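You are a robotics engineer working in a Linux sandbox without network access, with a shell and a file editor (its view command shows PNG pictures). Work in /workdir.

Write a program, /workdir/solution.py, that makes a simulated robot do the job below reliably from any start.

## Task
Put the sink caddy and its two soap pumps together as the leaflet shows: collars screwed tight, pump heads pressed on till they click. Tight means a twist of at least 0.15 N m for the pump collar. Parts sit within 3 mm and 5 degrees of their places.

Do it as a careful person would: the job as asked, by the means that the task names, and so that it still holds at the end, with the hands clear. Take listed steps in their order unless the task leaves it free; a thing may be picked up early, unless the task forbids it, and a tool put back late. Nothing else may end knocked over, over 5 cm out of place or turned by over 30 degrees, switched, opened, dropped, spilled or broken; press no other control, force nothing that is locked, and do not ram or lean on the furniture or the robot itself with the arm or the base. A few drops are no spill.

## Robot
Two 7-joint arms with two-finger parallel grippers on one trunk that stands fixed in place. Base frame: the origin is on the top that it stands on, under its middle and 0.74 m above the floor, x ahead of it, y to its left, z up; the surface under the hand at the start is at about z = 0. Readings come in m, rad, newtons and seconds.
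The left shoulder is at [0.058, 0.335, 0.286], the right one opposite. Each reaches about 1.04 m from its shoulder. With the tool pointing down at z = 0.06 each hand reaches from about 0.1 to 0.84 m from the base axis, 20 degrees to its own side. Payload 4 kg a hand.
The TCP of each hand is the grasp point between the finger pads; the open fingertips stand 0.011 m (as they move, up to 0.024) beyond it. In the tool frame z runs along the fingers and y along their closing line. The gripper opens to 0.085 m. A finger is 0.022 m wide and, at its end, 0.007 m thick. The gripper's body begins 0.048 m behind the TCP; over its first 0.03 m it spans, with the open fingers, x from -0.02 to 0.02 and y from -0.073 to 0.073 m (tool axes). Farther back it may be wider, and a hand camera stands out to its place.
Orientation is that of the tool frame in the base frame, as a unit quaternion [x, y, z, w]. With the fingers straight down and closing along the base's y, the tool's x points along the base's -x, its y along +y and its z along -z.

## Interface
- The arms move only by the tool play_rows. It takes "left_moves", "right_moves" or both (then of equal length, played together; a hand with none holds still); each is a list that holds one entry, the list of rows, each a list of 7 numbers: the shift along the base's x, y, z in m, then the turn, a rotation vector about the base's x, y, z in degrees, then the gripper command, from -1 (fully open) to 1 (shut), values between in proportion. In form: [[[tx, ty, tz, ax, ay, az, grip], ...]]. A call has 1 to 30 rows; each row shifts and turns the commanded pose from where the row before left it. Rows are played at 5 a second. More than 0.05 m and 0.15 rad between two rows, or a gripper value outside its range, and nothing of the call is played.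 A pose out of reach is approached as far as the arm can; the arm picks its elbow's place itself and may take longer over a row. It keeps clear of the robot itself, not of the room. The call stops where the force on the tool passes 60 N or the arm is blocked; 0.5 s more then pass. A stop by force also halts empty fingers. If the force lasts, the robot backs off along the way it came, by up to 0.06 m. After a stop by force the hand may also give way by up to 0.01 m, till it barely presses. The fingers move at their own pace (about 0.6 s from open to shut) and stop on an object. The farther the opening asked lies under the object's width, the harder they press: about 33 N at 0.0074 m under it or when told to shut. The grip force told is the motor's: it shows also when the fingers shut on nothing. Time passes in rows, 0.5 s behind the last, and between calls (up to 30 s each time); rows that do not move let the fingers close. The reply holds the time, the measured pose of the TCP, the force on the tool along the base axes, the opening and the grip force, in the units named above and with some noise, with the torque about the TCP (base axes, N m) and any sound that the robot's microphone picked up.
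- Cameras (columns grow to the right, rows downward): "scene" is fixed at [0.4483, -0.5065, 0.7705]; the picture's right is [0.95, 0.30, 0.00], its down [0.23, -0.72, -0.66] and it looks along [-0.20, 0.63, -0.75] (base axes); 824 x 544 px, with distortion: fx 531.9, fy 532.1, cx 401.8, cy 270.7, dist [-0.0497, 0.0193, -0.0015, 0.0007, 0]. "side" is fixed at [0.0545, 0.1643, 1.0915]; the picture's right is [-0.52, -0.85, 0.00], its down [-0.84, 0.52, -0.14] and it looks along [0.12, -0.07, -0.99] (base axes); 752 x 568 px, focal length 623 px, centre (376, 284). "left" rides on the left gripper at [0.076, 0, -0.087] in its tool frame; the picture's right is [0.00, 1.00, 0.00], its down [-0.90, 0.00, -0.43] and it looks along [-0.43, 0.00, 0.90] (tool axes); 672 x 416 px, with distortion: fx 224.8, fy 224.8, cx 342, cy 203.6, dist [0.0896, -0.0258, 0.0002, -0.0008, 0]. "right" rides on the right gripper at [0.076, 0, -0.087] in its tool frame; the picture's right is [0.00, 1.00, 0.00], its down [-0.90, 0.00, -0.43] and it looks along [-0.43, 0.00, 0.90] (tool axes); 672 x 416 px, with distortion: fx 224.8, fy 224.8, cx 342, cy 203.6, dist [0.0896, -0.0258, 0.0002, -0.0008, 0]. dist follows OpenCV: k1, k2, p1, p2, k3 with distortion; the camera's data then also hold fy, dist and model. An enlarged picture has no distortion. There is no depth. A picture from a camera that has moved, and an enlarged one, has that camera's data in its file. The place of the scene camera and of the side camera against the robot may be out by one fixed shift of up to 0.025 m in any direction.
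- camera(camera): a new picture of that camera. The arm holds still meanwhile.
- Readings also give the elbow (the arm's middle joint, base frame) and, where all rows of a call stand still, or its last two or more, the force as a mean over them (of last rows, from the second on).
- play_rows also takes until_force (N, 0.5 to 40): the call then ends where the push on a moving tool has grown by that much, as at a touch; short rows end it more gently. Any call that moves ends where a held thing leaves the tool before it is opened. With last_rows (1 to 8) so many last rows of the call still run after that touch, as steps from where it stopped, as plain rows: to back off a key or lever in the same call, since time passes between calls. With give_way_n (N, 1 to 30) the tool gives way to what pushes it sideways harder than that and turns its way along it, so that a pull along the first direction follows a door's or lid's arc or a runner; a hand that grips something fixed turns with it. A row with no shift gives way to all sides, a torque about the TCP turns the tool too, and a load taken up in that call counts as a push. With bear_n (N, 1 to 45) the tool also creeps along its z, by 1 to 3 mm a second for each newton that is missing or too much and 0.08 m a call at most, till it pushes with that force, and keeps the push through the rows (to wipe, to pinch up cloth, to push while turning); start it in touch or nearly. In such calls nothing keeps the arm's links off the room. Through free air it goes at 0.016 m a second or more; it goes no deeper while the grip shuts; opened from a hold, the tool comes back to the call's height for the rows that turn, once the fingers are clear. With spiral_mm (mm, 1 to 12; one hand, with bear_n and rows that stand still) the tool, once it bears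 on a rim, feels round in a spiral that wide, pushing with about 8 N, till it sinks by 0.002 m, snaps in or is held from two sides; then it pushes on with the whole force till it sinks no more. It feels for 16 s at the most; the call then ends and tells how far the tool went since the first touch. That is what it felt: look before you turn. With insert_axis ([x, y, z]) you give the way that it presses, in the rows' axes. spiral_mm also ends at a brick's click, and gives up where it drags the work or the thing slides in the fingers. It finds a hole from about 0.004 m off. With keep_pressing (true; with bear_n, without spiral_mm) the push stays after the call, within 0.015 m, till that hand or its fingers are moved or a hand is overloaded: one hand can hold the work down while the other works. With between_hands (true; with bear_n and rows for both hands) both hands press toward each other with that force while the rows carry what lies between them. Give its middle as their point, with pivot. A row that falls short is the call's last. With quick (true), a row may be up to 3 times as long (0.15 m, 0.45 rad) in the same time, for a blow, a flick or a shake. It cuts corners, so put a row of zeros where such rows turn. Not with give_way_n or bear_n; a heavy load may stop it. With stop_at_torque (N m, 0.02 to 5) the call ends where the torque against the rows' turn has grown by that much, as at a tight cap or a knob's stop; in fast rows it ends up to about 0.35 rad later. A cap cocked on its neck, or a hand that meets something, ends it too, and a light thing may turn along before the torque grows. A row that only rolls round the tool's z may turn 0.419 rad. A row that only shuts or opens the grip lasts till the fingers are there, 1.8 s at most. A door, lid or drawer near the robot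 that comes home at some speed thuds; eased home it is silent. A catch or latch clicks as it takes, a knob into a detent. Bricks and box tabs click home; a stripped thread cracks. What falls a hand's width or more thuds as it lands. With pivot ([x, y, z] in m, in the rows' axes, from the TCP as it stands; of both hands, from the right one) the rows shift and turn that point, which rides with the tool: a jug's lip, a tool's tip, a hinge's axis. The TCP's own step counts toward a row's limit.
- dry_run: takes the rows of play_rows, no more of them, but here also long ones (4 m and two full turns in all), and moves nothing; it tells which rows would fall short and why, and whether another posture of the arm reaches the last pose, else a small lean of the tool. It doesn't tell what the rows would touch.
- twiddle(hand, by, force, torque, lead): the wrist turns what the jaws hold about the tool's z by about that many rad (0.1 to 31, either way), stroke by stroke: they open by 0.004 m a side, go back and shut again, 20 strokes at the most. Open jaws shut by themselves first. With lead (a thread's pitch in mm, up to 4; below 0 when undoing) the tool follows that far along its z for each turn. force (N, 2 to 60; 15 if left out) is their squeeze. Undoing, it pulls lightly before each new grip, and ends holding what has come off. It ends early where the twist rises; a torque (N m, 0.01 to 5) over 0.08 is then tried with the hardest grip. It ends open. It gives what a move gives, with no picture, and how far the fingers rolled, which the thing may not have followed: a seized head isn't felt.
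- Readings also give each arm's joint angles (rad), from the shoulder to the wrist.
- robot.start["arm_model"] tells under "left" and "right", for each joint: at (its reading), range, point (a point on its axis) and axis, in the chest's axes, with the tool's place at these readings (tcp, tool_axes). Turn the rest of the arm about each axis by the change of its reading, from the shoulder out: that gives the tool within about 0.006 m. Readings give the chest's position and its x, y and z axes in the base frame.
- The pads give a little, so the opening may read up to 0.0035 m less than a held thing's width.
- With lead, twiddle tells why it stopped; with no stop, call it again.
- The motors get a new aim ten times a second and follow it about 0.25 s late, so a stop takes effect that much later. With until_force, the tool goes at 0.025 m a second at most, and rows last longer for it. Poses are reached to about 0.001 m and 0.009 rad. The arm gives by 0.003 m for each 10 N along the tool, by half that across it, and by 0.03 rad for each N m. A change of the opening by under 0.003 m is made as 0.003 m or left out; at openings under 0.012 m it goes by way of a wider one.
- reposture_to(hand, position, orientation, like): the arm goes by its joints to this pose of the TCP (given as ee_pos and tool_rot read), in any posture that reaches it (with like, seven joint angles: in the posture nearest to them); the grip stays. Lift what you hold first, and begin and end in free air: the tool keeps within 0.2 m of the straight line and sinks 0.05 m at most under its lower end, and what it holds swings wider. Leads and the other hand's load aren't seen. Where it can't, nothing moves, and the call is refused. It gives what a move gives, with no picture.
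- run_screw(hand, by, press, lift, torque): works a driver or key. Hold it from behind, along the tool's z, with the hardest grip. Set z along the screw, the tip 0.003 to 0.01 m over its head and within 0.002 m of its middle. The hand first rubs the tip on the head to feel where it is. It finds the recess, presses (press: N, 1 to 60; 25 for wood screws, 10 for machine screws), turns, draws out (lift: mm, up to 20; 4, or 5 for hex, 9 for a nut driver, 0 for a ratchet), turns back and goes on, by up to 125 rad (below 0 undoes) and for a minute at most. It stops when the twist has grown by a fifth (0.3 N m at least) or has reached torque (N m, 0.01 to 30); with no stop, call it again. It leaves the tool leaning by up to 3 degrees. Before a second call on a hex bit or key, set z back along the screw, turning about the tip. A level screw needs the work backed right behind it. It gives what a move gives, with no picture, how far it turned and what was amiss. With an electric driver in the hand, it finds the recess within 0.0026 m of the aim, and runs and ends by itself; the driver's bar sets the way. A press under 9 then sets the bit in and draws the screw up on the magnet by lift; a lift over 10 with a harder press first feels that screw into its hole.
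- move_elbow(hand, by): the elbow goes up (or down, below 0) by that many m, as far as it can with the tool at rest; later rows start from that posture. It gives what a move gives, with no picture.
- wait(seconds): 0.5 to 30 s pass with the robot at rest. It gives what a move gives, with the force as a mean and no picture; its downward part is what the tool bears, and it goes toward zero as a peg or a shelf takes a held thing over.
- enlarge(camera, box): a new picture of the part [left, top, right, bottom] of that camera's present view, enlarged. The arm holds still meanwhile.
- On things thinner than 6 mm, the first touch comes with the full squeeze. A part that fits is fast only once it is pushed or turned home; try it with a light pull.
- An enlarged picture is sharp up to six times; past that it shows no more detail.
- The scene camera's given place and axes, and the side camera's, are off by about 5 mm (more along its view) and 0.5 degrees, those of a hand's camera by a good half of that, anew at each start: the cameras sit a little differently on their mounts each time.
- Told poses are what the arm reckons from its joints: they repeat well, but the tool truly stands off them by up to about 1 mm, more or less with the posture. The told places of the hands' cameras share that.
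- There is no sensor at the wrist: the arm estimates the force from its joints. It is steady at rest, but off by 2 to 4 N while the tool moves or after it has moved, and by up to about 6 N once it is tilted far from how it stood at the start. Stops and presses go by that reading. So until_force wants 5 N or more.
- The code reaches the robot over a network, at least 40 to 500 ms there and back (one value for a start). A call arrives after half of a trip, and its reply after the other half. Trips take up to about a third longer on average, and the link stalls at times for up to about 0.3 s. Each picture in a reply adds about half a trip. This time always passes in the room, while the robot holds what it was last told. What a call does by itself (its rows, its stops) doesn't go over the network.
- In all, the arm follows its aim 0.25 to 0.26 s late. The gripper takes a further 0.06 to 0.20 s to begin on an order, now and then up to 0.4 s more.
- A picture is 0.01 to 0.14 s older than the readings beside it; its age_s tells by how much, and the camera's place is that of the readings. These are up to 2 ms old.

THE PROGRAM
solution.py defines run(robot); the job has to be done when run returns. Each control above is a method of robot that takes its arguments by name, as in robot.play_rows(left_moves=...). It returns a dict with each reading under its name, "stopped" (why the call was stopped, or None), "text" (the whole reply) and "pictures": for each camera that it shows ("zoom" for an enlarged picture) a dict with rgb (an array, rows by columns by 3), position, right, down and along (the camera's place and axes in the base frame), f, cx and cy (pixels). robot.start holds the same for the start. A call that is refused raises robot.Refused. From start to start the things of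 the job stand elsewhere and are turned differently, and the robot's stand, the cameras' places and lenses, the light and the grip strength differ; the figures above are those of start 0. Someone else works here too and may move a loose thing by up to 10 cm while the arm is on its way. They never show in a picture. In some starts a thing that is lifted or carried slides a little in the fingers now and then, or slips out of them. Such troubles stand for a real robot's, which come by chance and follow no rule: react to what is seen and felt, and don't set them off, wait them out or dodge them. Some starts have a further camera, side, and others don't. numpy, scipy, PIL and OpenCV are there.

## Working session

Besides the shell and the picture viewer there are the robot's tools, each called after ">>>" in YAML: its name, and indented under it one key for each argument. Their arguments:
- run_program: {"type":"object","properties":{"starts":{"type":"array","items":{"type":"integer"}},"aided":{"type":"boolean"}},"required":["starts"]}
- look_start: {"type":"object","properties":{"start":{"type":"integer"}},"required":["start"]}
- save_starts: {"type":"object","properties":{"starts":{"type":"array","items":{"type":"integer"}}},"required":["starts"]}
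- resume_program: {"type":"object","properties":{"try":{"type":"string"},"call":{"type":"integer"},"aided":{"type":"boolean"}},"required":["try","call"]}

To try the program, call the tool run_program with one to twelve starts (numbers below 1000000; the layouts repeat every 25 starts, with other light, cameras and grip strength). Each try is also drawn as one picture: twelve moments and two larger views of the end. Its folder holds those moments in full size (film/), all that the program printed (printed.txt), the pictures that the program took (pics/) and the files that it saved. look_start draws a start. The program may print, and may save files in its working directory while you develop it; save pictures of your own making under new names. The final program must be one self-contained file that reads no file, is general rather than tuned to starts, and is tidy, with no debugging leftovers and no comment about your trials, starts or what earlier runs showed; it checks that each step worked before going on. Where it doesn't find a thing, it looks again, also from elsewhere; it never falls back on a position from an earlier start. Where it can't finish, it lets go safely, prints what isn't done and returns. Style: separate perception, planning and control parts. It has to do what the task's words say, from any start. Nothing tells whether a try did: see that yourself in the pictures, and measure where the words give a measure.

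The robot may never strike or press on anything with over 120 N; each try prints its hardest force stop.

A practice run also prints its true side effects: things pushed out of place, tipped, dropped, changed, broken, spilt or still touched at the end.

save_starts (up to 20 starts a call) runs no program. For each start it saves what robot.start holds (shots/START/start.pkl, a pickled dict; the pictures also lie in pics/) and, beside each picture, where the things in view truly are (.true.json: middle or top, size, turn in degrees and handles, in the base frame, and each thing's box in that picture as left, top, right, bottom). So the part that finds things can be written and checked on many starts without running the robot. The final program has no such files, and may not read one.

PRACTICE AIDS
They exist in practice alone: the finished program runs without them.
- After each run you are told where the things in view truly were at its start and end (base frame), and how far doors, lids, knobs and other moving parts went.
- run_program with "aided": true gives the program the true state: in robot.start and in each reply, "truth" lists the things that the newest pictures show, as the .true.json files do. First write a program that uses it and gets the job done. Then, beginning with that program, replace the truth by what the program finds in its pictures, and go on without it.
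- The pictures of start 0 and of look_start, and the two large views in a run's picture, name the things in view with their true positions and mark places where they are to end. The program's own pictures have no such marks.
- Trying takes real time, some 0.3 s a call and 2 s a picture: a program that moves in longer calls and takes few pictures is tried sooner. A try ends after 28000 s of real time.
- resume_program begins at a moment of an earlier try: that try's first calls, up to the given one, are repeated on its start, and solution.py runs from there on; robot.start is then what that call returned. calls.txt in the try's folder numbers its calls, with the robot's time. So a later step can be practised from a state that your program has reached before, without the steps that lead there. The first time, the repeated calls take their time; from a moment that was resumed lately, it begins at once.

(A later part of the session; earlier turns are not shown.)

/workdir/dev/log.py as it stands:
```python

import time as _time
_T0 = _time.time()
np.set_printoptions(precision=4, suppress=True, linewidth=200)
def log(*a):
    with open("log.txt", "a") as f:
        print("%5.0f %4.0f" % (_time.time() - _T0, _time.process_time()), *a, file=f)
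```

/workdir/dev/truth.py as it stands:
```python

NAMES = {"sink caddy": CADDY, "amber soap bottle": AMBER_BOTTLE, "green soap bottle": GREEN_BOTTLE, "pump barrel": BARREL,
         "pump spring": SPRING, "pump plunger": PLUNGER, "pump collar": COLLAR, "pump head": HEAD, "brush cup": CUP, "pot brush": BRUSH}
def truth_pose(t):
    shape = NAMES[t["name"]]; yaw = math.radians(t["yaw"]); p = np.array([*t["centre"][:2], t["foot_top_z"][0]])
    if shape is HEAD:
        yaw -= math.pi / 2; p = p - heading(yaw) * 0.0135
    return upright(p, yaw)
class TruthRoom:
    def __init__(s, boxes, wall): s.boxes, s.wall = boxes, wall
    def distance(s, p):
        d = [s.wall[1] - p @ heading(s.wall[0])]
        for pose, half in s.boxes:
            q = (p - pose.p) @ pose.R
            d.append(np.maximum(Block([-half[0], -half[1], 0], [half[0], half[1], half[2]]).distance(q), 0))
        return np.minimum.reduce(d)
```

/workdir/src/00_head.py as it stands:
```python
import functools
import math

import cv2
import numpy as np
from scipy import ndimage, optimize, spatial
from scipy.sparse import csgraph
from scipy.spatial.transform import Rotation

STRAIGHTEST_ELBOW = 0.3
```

View /workdir/tmp/a.png

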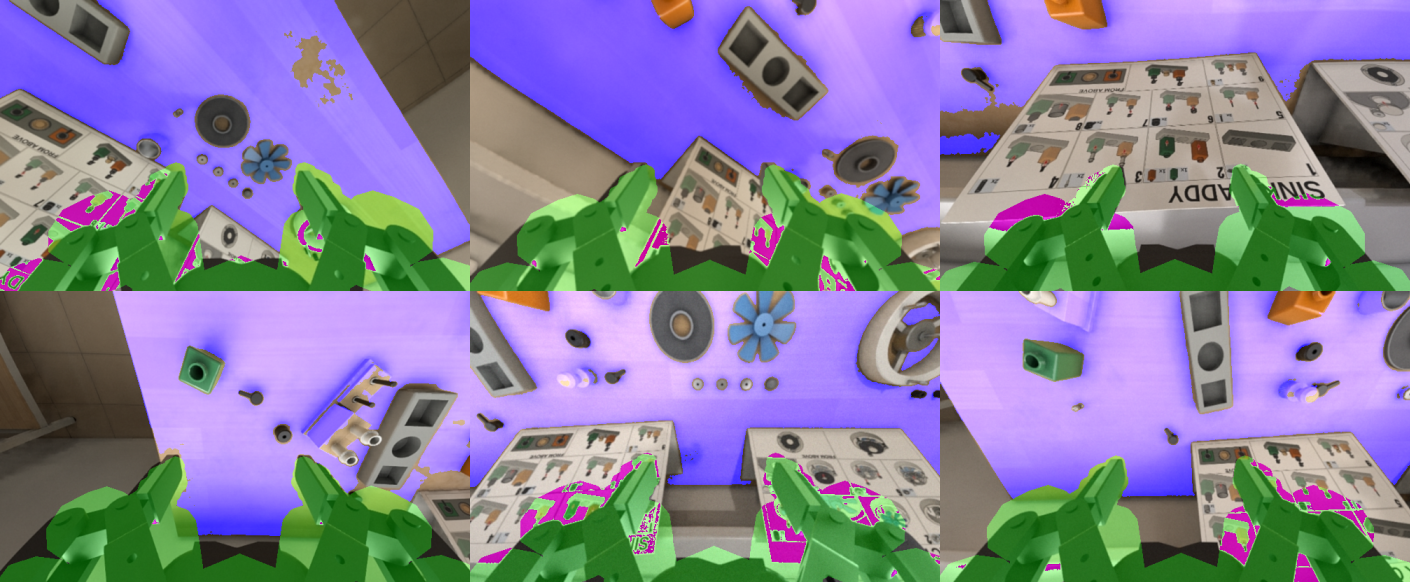

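```bash
cd /workdir && ls && wc -l src/*.py dev/*.py && cat mk.sh
```

```text
camlib.py
dev
devlib.py
devlib2.py
e1.py
e2.py
e3.py
e4.py
e5.py
e6.py
e7.py
kin.py
lay.py
mk.sh
mont.py
pics
runs
shots
solution.py
src
start0
tmp
   10 src/00_head.py
  143 src/10_geometry.py
  123 src/20_shapes.py
   55 src/30_world.py
  180 src/40_pictures.py
   63 src/50_eyes.py
  232 src/60_planning.py
   52 src/65_views.py
  116 src/70_control.py
   14 dev/chroma.py
  135 dev/collect.py
  130 dev/job1.py
    7 dev/log.py
   10 dev/m1.py
   37 dev/m2.py
   15 dev/t_room.py
   16 dev/truth.py
 1338 total
#!/bin/bash
cat src/00_head.py dev/log.py src/[1-7]*.py dev/truth.py "$@" > solution.py
```

```bash
cd /workdir && cat src/00_head.py src/10_geometry.py src/20_shapes.py src/30_world.py
```

```text
import functools
import math

import cv2
import numpy as np
from scipy import ndimage, optimize, spatial
from scipy.sparse import csgraph
from scipy.spatial.transform import Rotation

STRAIGHTEST_ELBOW = 0.3
# ======================================================================================
# Geometry
# ======================================================================================

UP = np.array([0.0, 0.0, 1.0])
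FINGERS_DOWN = np.diag([-1.0, 1.0, -1.0])


def turn(axis, angle):
    """Rotation matrices about one axis by one angle or by an array of angles."""
    return Rotation.from_rotvec(np.multiply.outer(angle, np.asarray(axis, float))).as_matrix()


def heading(angle):
    return np.array([math.cos(angle), math.sin(angle), 0.0])


def wrap(angle, period=2 * math.pi):
    return (angle + period / 2) % period - period / 2


def unit(v):
    return v / np.maximum(np.linalg.norm(v, axis=-1, keepdims=True), 1e-12)


class Pose:
    """A rigid transform: rotation matrix R and position p."""

    def __init__(self, p=(0.0, 0.0, 0.0), R=None):
        self.p = np.array(p, float)
        self.R = np.eye(3) if R is None else np.array(R, float)

    def __matmul__(self, other):
        return Pose(self.p + self.R @ other.p, self.R @ other.R)

    def inverse(self):
        return Pose(-self.R.T @ self.p, self.R.T)

    def apply(self, points):
        return np.asarray(points, float) @ self.R.T + self.p

    def shifted(self, shift):
        return Pose(self.p + shift, self.R)

    def raised(self, height):
        return self.shifted(UP * height)

    def step_to(self, other):
        """The shift and the rotation vector that lead to the other pose."""
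        return other.p - self.p, Rotation.from_matrix(other.R @ self.R.T).as_rotvec()

    def toward(self, other, share):
        shift, spin = self.step_to(other)
        return Pose(self.p + share * shift, Rotation.from_rotvec(share * spin).as_matrix() @ self.R)

    @property
    def yaw(self):
        return math.atan2(self.R[1, 0] - self.R[0, 1], self.R[0, 0] + self.R[1, 1])

    @property
    def lean(self):
        return math.acos(np.clip(self.R[2, 2], -1, 1))


def upright(p, yaw=0.0):
    return Pose(p, turn(UP, yaw))


def tool_axes(camera_side, pitch=0.0):
    """Fingers down with the camera toward `camera_side`; a pitch over 0 leans the wrist that way."""
    return turn(UP, camera_side + math.pi) @ FINGERS_DOWN @ turn([0, 1, 0], -pitch)


# ======================================================================================
# Arm kinematics
# ======================================================================================

class Kinematics:
    """One arm, built from the robot's own description; works on batches of poses."""

    def __init__(self, start, side):
        model = start["arm_model"][side]
        chest = Pose(start["chest position"], np.array(start["chest axes"]).T)
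        self.at = np.array(model["at"])
        self.limits = np.array(model["range"])
        self.points = chest.apply(model["point"])
        self.axes = unit(np.array(model["axis"]) @ chest.R.T)
        self.tcp = Pose(start[side + "_ee_pos"], Rotation.from_quat(start[side + "_tool_rot"]).as_matrix())
        self.shoulder = np.array([*self.points[0, :2], self.points[1, 2]])
        self.upper = np.linalg.norm(self.points[3] - self.points[1])
        self.fore = np.linalg.norm(self.points[5] - self.points[3])
        self.hand = np.linalg.norm(self.tcp.p - self.points[5])
        self.rest = self.forward(np.array([[0, 0.5, 0, 1.3, 0, math.pi - 1.8, 0]]))

    def forward(self, q):
        """Tool positions, tool axes, joint points and joint axes for rows of joint angles."""
        R, p = np.tile(np.eye(3), (len(q), 1, 1)), np.zeros((len(q), 3))
        points, axes = [], []
        for j in range(7):
            points.append(p + R @ self.points[j])
            axes.append(R @ self.axes[j])
            R = R @ turn(self.axes[j], q[:, j] - self.at[j])
            p = points[-1] - R @ self.points[j]
        return p + R @ self.tcp.p, R @ self.tcp.R, np.stack(points, 1), np.stack(axes, 1)

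    def _guess(self, p, R):
        """Joint angles of an arm without offsets whose elbow stands straight up."""
        _, rest_R, rest_points, rest_axes = (x[0] for x in self.rest)
        reach = p - R[:, :, 2] * self.hand - self.shoulder
        span = np.clip(np.linalg.norm(reach, axis=1), self.upper - self.fore + 0.02, self.upper + self.fore - 0.004)
        q = np.zeros((len(p), 7))
        ahead = rest_points[5] - self.shoulder
        azimuth = np.arctan2(reach[:, 1], reach[:, 0]) - math.atan2(ahead[1], ahead[0])
        q[:, 0] = wrap(azimuth * rest_axes[0, 2])
        q[:, 3] = np.arccos((span ** 2 - self.upper ** 2 - self.fore ** 2) / (2 * self.upper * self.fore))
        q[:, 1] = (np.arctan2(np.hypot(reach[:, 0], reach[:, 1]), reach[:, 2])
                   - np.arctan2(self.fore * np.sin(q[:, 3]), self.upper + self.fore * np.cos(q[:, 3])))
        _, straight, _, axes = self.forward(q)
        frame = np.stack([np.cross(axes[:, 5], axes[:, 4]), axes[:, 5], axes[:, 4]], 2)
        M = frame.transpose(0, 2, 1) @ R @ straight.transpose(0, 2, 1) @ frame
        q[:, 4] = np.arctan2(M[:, 1, 2], M[:, 0, 2])
        q[:, 5] = np.arccos(np.clip(M[:, 2, 2], -1, 1))
        q[:, 6] = np.arctan2(M[:, 2, 1], -M[:, 2, 0]) * np.sign(np.sum(axes[:, 4] * axes[:, 6], 1))
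        return q

    def inverse(self, p, R):
        """Elbow-up joint angles for tool poses, and their room to the joint limits (under 0: no reach)."""
        q = self._guess(p, R)
        free = [0, 1, 3, 4, 5, 6]
        for _ in range(5):
            at, axes_now, points, axes = self.forward(q)
            error = np.c_[p - at, Rotation.from_matrix(R @ axes_now.transpose(0, 2, 1)).as_rotvec()]
            J = np.concatenate([np.cross(axes, at[:, None] - points), axes], 2)[:, free]
            step = np.linalg.solve(J @ J.transpose(0, 2, 1) + 1e-5 * np.eye(6), J @ error[..., None])
            q[:, free] += np.clip(step[..., 0], -0.3, 0.3)
        q = wrap(q)
        room = np.minimum(q - self.limits[:, 0], self.limits[:, 1] - q)
        room[:, 3] = np.minimum(room[:, 3], q[:, 3] - STRAIGHTEST_ELBOW)
        return q, np.where(np.linalg.norm(error, axis=1) < 0.002, room.min(1), -1.0)

    def solve(self, pose):
        q, room = self.inverse(pose.p[None], pose.R[None])
        return q[0], room[0]


# ======================================================================================
# Shapes of the parts and of the robot
# ======================================================================================

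def outside(*excess):
    """Signed distance to a convex solid, from the distances past each of its bounds."""
    return np.sqrt(sum(np.maximum(e, 0) ** 2 for e in excess)) + np.minimum(np.maximum.reduce(excess), 0)


class Drum:
    """A round section of a part, about the part's z axis."""

    def __init__(self, low, high, radius):
        self.low, self.high, self.radius = low, high, radius

    def distance(self, p):
        return outside(np.hypot(p[..., 0], p[..., 1]) - self.radius,
                       np.abs(p[..., 2] - (self.low + self.high) / 2) - (self.high - self.low) / 2)

    def corners(self):
        count = 8 if self.radius > 0.005 else 2
        levels = np.linspace(self.low, self.high, 2 + int((self.high - self.low) / 0.025))
        return np.array([heading(2 * math.pi * k / count) * self.radius + UP * z for k in range(count) for z in levels])


class Block:
    """A box between two opposite corners."""

    def __init__(self, low, high):
        self.low, self.high = np.array(low, float), np.array(high, float)

    def distance(self, p):
        return outside(*np.moveaxis(np.abs(p - (self.low + self.high) / 2) - (self.high - self.low) / 2, -1, 0))

    def corners(self):
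        steps = [np.linspace(a, b, 2 + int((b - a) / 0.03)) for a, b in zip(self.low, self.high)]
        grid = np.stack(np.meshgrid(*steps), -1).reshape(-1, 3)
        return grid[((grid == self.low) | (grid == self.high)).sum(1) >= 2]


class Shape:
    """A kind of part, standing on the origin of its own frame.

    `repeats` is how often it looks the same in one turn about z (0: it is round). The fingers take it
    across `width`, reaching down to one of the heights in `holds`.
    """

    def __init__(self, name, solids, repeats=0, width=None, holds=()):
        self.name, self.solids, self.repeats, self.width, self.holds = name, solids, repeats, width, holds
        self.corners = np.concatenate([solid.corners() for solid in solids])
        self.height = self.corners[:, 2].max()
        self.middle = UP * self.height / 2
        self.extent = np.linalg.norm(self.corners - self.middle, axis=1).max() + 0.002

    def distance(self, p):
        return np.minimum.reduce([solid.distance(p) for solid in self.solids])

    def turns(self, count=24):
        """The turns about z that leave the part looking the same."""
        return np.arange(self.repeats or count) * 2 * math.pi / (self.repeats or count)


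def bottle(name):
    return Shape(name, [Block((-0.026, -0.026, 0), (0.026, 0.026, 0.085)), Drum(0.085, 0.104, 0.013)],
                 repeats=4, width=0.052, holds=(0.060, 0.048))


CADDY = Shape("caddy", [Block((-0.116, -0.04, 0), (0.116, 0.04, 0.036))], repeats=2, width=0.08, holds=(0.008,))
AMBER_BOTTLE = bottle("amber bottle")
GREEN_BOTTLE = bottle("green bottle")
BARREL = Shape("barrel", [Drum(0, 0.05, 0.0025), Drum(0.05, 0.107, 0.009), Drum(0.094, 0.096, 0.0125)],
               width=0.018, holds=(0.098,))
SPRING = Shape("spring", [Drum(0, 0.026, 0.006)], width=0.012, holds=(0.014,))
PLUNGER = Shape("plunger", [Drum(0, 0.01, 0.006), Drum(0.01, 0.054, 0.004)], width=0.008, holds=(0.039,))
COLLAR = Shape("collar", [Drum(0, 0.03, 0.0165)], width=0.033, holds=(0.008,))
HEAD = Shape("head", [Drum(0, 0.024, 0.013), Block((0, -0.0045, 0.015), (0.04, 0.0045, 0.024))],
             repeats=1, width=0.026, holds=(0.004,))
CUP = Shape("cup", [Drum(0, 0.048, 0.026)], width=0.052, holds=(0.032,))
BRUSH = Shape("brush", [Drum(0, 0.04, 0.0215), Drum(0.04, 0.081, 0.014)], width=0.028, holds=(0.058,))
STAND = Shape("stand", [Block((-0.09, -0.03, 0), (0.09, 0.03, 0.01)), Block((0, -0.023, 0), (0.09, 0.023, 0.076)),
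                        Block((-0.085, -0.02, 0), (0, 0.02, 0.024))], repeats=1)

WIDEST_OPENING = 0.085
FINGERTIP_BALLS = 10


def fingertip(opening):
    """How far the fingertips stand beyond the TCP at this opening."""
    return 0.024 - 0.057 * (1 - math.sqrt(1 - ((opening / 2 - 0.005) / 0.057) ** 2))


def hand_balls(opening):
    """Balls (x, y, z, radius, least gap) in the tool frame that cover the hand, the fingertips first."""
    tip, y = fingertip(opening), opening / 2
    elbow = (0.060 + 0.08 * opening, -0.063 - 0.34 * opening)
    ends, balls = [], [(0, 0, -0.069, 0.02, 0.003), (0, 0, -0.115, 0.04, 0.006), (0.08, 0, -0.099, 0.024, 0.006),
                       (0.05, 0, -0.11, 0.02, 0.006), (-0.046, 0, -0.105, 0.024, 0.004)]
    balls += [(0, 0, z, 0.045, 0.008) for z in (-0.15, -0.19, -0.23, -0.27)]
    for side in (-1, 1):
        ends += [(x, side * (y + 0.0035), tip - 0.0035, 0.0035, 0.0007) for x in (-0.0075, 0, 0.0075)]
        balls += [(0, side * 0.025, -0.08, 0.02, 0.003), (0.06, side * 0.025, -0.153, 0.026, 0.006)]
        for x in (-1, 1):
            ends += [(x * 0.005, side * (y + 0.007), tip - 0.013, 0.007, 0.001)]
            balls += [(x * 0.005, side * (y + 0.007), tip - back, 0.007, 0.001) for back in (0.023, 0.033)]
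            balls += [(x * 0.01, side * (y + 0.02), tip - 0.046, 0.012, 0.002),
                      (x * 0.008, side * (y / 2 + 0.01), -0.045, 0.012, 0.002),
                      (x * 0.008, side * (y + 0.02 + elbow[0]) / 2, (tip - 0.046 + elbow[1]) / 2, 0.012, 0.002),
                      (x * 0.008, side * (elbow[0] - 0.003), elbow[1], 0.012, 0.002)]
    return np.array(ends + balls)


def rod_distance(p, a, b):
    """Distance to the line from a to b."""
    a, along = np.asarray(a, float), np.subtract(b, a)
    share = np.clip((p - a) @ along / (along @ along), 0, 1)
    return np.linalg.norm(p - a - share[..., None] * along, axis=-1)


TRUNK = Shape("trunk", [Drum(0, 0.085, 0.05), Block((-0.115, -0.03, 0.08), (0.07, 0.03, 0.13))])
MAST = ((0, 0, 0.1), (-0.215, 0, 1.0), 0.018)
LINK_RADIUS = 0.047


# ======================================================================================
# What is known of the room
# ======================================================================================

class Part:
    """One thing on the table. `pose` is None while its place is unknown or a hand holds it."""

    def __init__(self, shape, pose=None):
        self.shape, self.pose = shape, pose
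        self.fitted = False

    @property
    def middle(self):
        return self.pose.apply(self.shape.middle)

    def distance(self, points):
        return self.shape.distance((points - self.pose.p) @ self.pose.R)


class World:
    """The parts, the robot's fixed body and a map of whatever else stands around."""

    def __init__(self, shoulders, room):
        self.shoulders, self.room = shoulders, room
        self.parts = []

    def of_shape(self, shape):
        return [part for part in self.parts if part.shape is shape]

    def robot_distance(self, points):
        distances = [TRUNK.distance(points), rod_distance(points, *MAST[:2]) - MAST[2]]
        for shoulder in self.shoulders:
            distances.append(rod_distance(points, shoulder * [1, 1, 0], shoulder) - LINK_RADIUS)
            distances.append(np.linalg.norm(points - shoulder, axis=-1) - 0.075)
        return np.minimum.reduce(distances)

    def part_distance(self, points, ignore=(), within=0.08):
        """Distance to the nearest part; exact where it is under `within`."""
        nearest = np.full(points.shape[:-1], within)
        low = np.flatnonzero(points[..., 2] < 0.2 + within)
        flat, near_table = nearest.reshape(-1), points.reshape(-1, 3)[low]
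        for part in self.parts:
            if part.pose is None or part in ignore:
                continue
            offset = near_table - part.middle
            close = np.einsum("ij,ij->i", offset, offset) < (part.shape.extent + within) ** 2
            flat[low[close]] = np.minimum(flat[low[close]], part.distance(near_table[close]))
        return nearest

    def distance(self, points, ignore=()):
        """Distance to the nearest obstacle other than the table, less a margin for what is known roughly."""
        return np.minimum.reduce([self.part_distance(points, ignore), self.robot_distance(points) - 0.006,
                                  self.room.distance(points) - 0.004])
```

```bash
cd /workdir && cat src/40_pictures.py src/50_eyes.py
```

```text
# ======================================================================================
# Perception: pictures and the map of the room
# ======================================================================================

class Picture:
    """A picture with its camera, whose told place is put right by `correction`."""

    def __init__(self, data, correction=Pose()):
        self.rgb = data["rgb"]
        self.size = np.array(self.rgb.shape[1::-1])
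        axes = Rotation.from_matrix(np.array([data["right"], data["down"], data["along"]]).T).as_matrix()
        self.camera = correction @ Pose(data["position"], axes)
        self.focal = np.array([data["f"], data.get("fy", data["f"])])
        self.centre = np.array([data["cx"], data["cy"]])
        self.distortion = np.array(data.get("dist", [0.0] * 5))
        self.hidden = np.zeros(self.rgb.shape[:2], bool)

    def project(self, points, camera=None):
        """Pixel of each point; far outside the picture for points that the lens cannot see."""
        camera = camera or self.camera
        local = (points - camera.p) @ camera.R
        depth = np.maximum(local[..., 2], 1e-3)
        x, y = local[..., 0] / depth, local[..., 1] / depth
        r2 = np.minimum(x * x + y * y, 4.0)
        k1, k2, p1, p2, k3 = self.distortion
        radial = 1 + r2 * (k1 + r2 * (k2 + r2 * k3))
        bent = np.stack([x * radial + 2 * p1 * x * y + p2 * (r2 + 2 * x * x),
                         y * radial + 2 * p2 * x * y + p1 * (r2 + 2 * y * y)], -1)
        return np.where((r2 < 3.2)[..., None], bent * self.focal + self.centre, -1e4)

    def on_plane(self, pixels, height=0.0):
        """Where the rays through these pixels meet a level plane."""
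        lens = np.array([[self.focal[0], 0, self.centre[0]], [0, self.focal[1], self.centre[1]], [0, 0, 1]])
        flat = cv2.undistortPoints(np.array(pixels, float).reshape(-1, 1, 2), lens, self.distortion)[:, 0]
        rays = np.c_[flat, np.ones(len(flat))] @ self.camera.R.T
        return self.camera.p + rays * ((height - self.camera.p[2]) / np.minimum(rays[:, 2], -0.02))[:, None]

    def pixels_per_metre(self, points):
        return self.focal[0] / np.maximum((points - self.camera.p) @ self.camera.R[:, 2], 0.02)

    def inside(self, pixels, border=1):
        return np.all((pixels >= border) & (pixels <= self.size - 1 - border), -1)

    def lookup(self, image, pixels):
        """The image's value at each pixel, and zero outside it."""
        x, y = np.moveaxis(np.clip(np.rint(pixels), 0, self.size - 1).astype(int), -1, 0)
        inside = self.inside(pixels, 0)
        return np.where(inside if image.ndim == 2 else inside[..., None], image[y, x], image.dtype.type(0))

    def covered_by(self, solids):
        """The pixels that these convex solids, each given by its corners, cover."""
        mask = np.zeros(self.rgb.shape[:2], np.uint8)
        for corners in solids:
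            pixels = self.project(corners)
            pixels = pixels[pixels[:, 0] > -9e3]
            if len(pixels) > 2:
                cv2.fillConvexPoly(mask, cv2.convexHull(np.rint(pixels).astype(np.int32)), 1)
        return mask.astype(bool)

    def colours(self, blur=0.8):
        """Log brightness, red against blue, and green against both."""
        red, green, blue = np.moveaxis(np.log(cv2.GaussianBlur(self.rgb.astype(np.float32), (0, 0), blur) + 4), -1, 0)
        return np.dstack([(red + green + blue) / 3, red - blue, green - (red + blue) / 2])


class Palette:
    """How the table looks to one camera; all other colours are judged against it."""

    def __init__(self, picture):
        ground = np.array([heading(a) * r for a in np.linspace(-1.6, 1.6, 120) for r in np.linspace(0.1, 0.7, 40)])
        pixels = picture.project(ground)
        pixels = pixels[picture.inside(pixels) & ~picture.lookup(picture.hidden, pixels)]
        samples = picture.lookup(picture.colours(1.5), pixels)
        if len(samples) < 200:
            samples = picture.colours(1.5)[::4, ::4].reshape(-1, 3)
        warmth = self.warmth(samples)
        counts, bins = np.histogram(warmth, np.arange(0.46, 1.0, 0.02))
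        usual = bins[ndimage.gaussian_filter1d(counts.astype(float), 2).argmax()] + 0.01
        table = samples[np.abs(warmth - usual) < 0.07]
        self.table = np.median(table, 0) if len(table) else np.array([4.7, 0.6, 0.08])

    @staticmethod
    def warmth(colours):
        """Red against blue, less the part of it that comes with shade."""
        return colours[..., 1] + 0.2 * (colours[..., 0] - 4.7)

    def like_table(self, colours):
        warmer = self.warmth(colours) - self.warmth(self.table)
        return (warmer > -0.13) & (warmer < 0.2) & (np.abs(colours[..., 2] - self.table[2]) < 0.07)


def disc(radius):
    return cv2.getStructuringElement(cv2.MORPH_ELLIPSE, (2 * radius + 1,) * 2)


def grown(mask, radius):
    """The mask widened by so many pixels, or narrowed for a radius under 0."""
    return (cv2.dilate if radius > 0 else cv2.erode)(mask.astype(np.uint8), disc(abs(radius))).astype(bool)


def large_patches(mask, least):
    _, labels, stats, _ = cv2.connectedComponentsWithStats(mask.astype(np.uint8), connectivity=4)
    return mask & (stats[:, cv2.CC_STAT_AREA] >= least)[labels]


class Room:
    """The table's extent, the wall behind it and a height map of the things that are no parts."""

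    CELL = 0.01
    ORIGIN = np.array([-0.7, -1.25, 0.0])
    LEVELS = np.arange(0.01, 0.28, 0.02)

    def __init__(self):
        self.ground = self.ORIGIN + np.moveaxis(np.mgrid[:170, :250, :1], 0, -1)[:, :, 0] * self.CELL
        self.votes = np.zeros((2, *self.ground.shape[:2]))
        self.views = []
        self.table = self.bare = self.hull = np.zeros(self.ground.shape[:2], bool)
        self.wall = (heading(0), 0.7)
        self.heights = self.field = None

    def add(self, picture, palette, exact=True):
        """Takes in which pixels of a wide picture show the bare table."""
        bare = large_patches(grown(grown(palette.like_table(picture.colours()) & ~picture.hidden, -1), 1), 500)
        if exact:
            self.views.append((picture, bare))
        pixels = picture.project(self.ground)
        self.votes += [picture.lookup(bare, pixels), picture.lookup(~bare & ~picture.hidden, pixels)]
        self.outline_table()

    def outline_table(self):
        """The table is the largest patch of its colour; the wall runs along its far long side."""
        seen = grown(grown(self.votes[0] > 0.5 * self.votes[1], -2), 2)
        labels, count = ndimage.label(grown(seen, 3))
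        if not count:
            return
        self.bare = seen & (labels == 1 + np.argmax(np.bincount(labels.ravel())[1:]))
        cells = np.argwhere(self.bare)[:, ::-1].astype(np.int32)
        self.hull = cv2.fillConvexPoly(np.zeros(seen.shape, np.uint8), cv2.convexHull(cells), 1).astype(bool)
        corners = cv2.boxPoints(cv2.minAreaRect(cells))
        self.table = cv2.fillConvexPoly(np.zeros(seen.shape, np.uint8), np.rint(corners).astype(np.int32), 1) > 0
        across = unit(np.r_[min(np.diff(corners[:3, ::-1], axis=0), key=np.linalg.norm), 0])
        across = across * np.sign(across[0])
        self.wall = (across, (self.ground[self.bare] @ across).max())

    def at(self, cells, points):
        """The value of a map under each point."""
        index = np.rint((points[..., :2] - self.ORIGIN[:2]) / self.CELL).astype(int)
        index = np.clip(index, 0, np.array(cells.shape[:2]) - 1)
        return cells[index[..., 0], index[..., 1]]

    def carve(self, known):
        """Whatever hides the table in every view, and is none of the known solids, is an obstacle."""
        columns = self.ground[self.table]
        standing = np.ones(len(columns), bool)
        heights = np.zeros(len(columns))
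        masks = [(picture, bare, ~grown(bare | picture.hidden | picture.covered_by(known), 3))
                 for picture, bare in self.views]
        for level in self.LEVELS:
            points = columns[standing] + UP * level
            clear, foreign = np.zeros((2, len(points)), bool)
            for picture, bare, strange in masks:
                pixels = picture.project(points)
                clear |= picture.lookup(bare, pixels)
                foreign |= picture.lookup(strange, pixels)
            standing[standing] = ~clear & (foreign | (level > 0.04))
            heights[standing] = level + 0.01
        self.heights = np.zeros(self.table.shape)
        self.heights[self.table] = heights
        solid = self.heights[..., None] > np.arange(0.005, 0.4, self.CELL)
        self.field = ndimage.distance_transform_edt(~solid, self.CELL).astype(np.float32) - self.CELL / 2

    def distance(self, points):
        """Distance to the wall or a mapped obstacle; until the map is made, anything low may be one."""
        to_wall = self.wall[1] - points @ self.wall[0]
        if self.field is None:
            return np.minimum(to_wall, points[..., 2] - self.LEVELS[-1])
        index = np.moveaxis((points - self.ORIGIN) / self.CELL - [0, 0, 0.5], -1, 0)
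        return np.minimum(to_wall, ndimage.map_coordinates(self.field, index, order=1, mode="nearest"))


# ======================================================================================
# Perception: taking pictures
# ======================================================================================

BALL = unit(np.array([(x, y, z) for x in (-1, 0, 1) for y in (-1, 0, 1) for z in (-1, 0, 1) if x or y or z], float))


class Eyes:
    """Takes pictures with the hand cameras and marks where the robot itself is in the way."""

    def __init__(self, robot, arms, world):
        self.robot, self.arms, self.world = robot, arms, world
        self.mounts = {arm.side: Pose() for arm in arms}
        self.lenses, self.palettes = {}, {}
        start = robot.start["pictures"]
        for arm in arms:
            picture = self.develop(start[arm.side], arm)
            self.lenses[arm.side] = (picture, arm.pose.inverse() @ picture.camera)
            self.palettes[arm.side] = Palette(picture)
            world.room.add(picture, self.palettes[arm.side])
        for name in set(start) - set(self.mounts):
            picture = self.develop(start[name])
            world.room.add(picture, Palette(picture), exact=False)

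    def robot_solids(self, without_hand=None):
        """Corner points of convex solids that together cover the robot."""
        balls = [(np.add(MAST[0], s * np.subtract(MAST[1], MAST[0])), MAST[2] + 0.01) for s in np.linspace(0, 1, 30)]
        for arm in self.arms:
            shoulder = arm.kinematics.shoulder
            balls += [(shoulder * [1, 1, s], LINK_RADIUS + 0.008) for s in np.linspace(0.1, 1, 8)] + [(shoulder, 0.08)]
            centres, radii, _ = Planner.body(arm, arm.joints[None], arm.opening)
            own = arm is without_hand
            balls += [(c, r + (0.002 if own else 0.008)) for c, r in zip(centres[0], radii)
                      if not own or r > 0.05 or (r < 0.021 and (c - arm.pose.p) @ arm.pose.R[:, 0] < 0.02)]
        return [centre + radius * BALL for centre, radius in balls] + [solid.corners() for solid in TRUNK.solids]

    def develop(self, data, arm=None):
        picture = Picture(data, arm.pose @ self.mounts[arm.side] @ arm.pose.inverse() if arm else Pose())
        picture.hidden = grown(picture.covered_by(self.robot_solids(arm)), 3)
        return picture

    def wide(self, arm):
        return self.develop(self.robot.camera(camera=arm.side)["pictures"][arm.side], arm)

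    def where(self, arm, points, tool=None):
        """Pixels of points in the wide picture that the hand's camera would take from this tool pose."""
        lens, camera = self.lenses[arm.side]
        return lens.project(points, (tool or arm.pose) @ camera)

    def close(self, arm, points, margin=0.01):
        """An enlarged picture that takes in these points with a margin in metres, or None if out of view."""
        lens, _ = self.lenses[arm.side]
        pixels = self.where(arm, (np.reshape(points, (-1, 1, 3)) + margin * BALL).reshape(-1, 3))
        pixels = pixels[pixels[:, 0] > -9e3]
        if not len(pixels) or not lens.inside(pixels.mean(0), 4):
            return None
        low, high = np.maximum(pixels.min(0), 0), np.minimum(pixels.max(0), lens.size)
        half = lens.size / 2 * np.clip(((high - low) / lens.size).max(), 1 / 7, 1)
        middle = np.clip((low + high) / 2, half, lens.size - half)
        box = np.rint(np.r_[middle - half, middle + half]).astype(int).tolist()
        return self.develop(self.robot.enlarge(camera=arm.side, box=box)["pictures"]["zoom"], arm)
```

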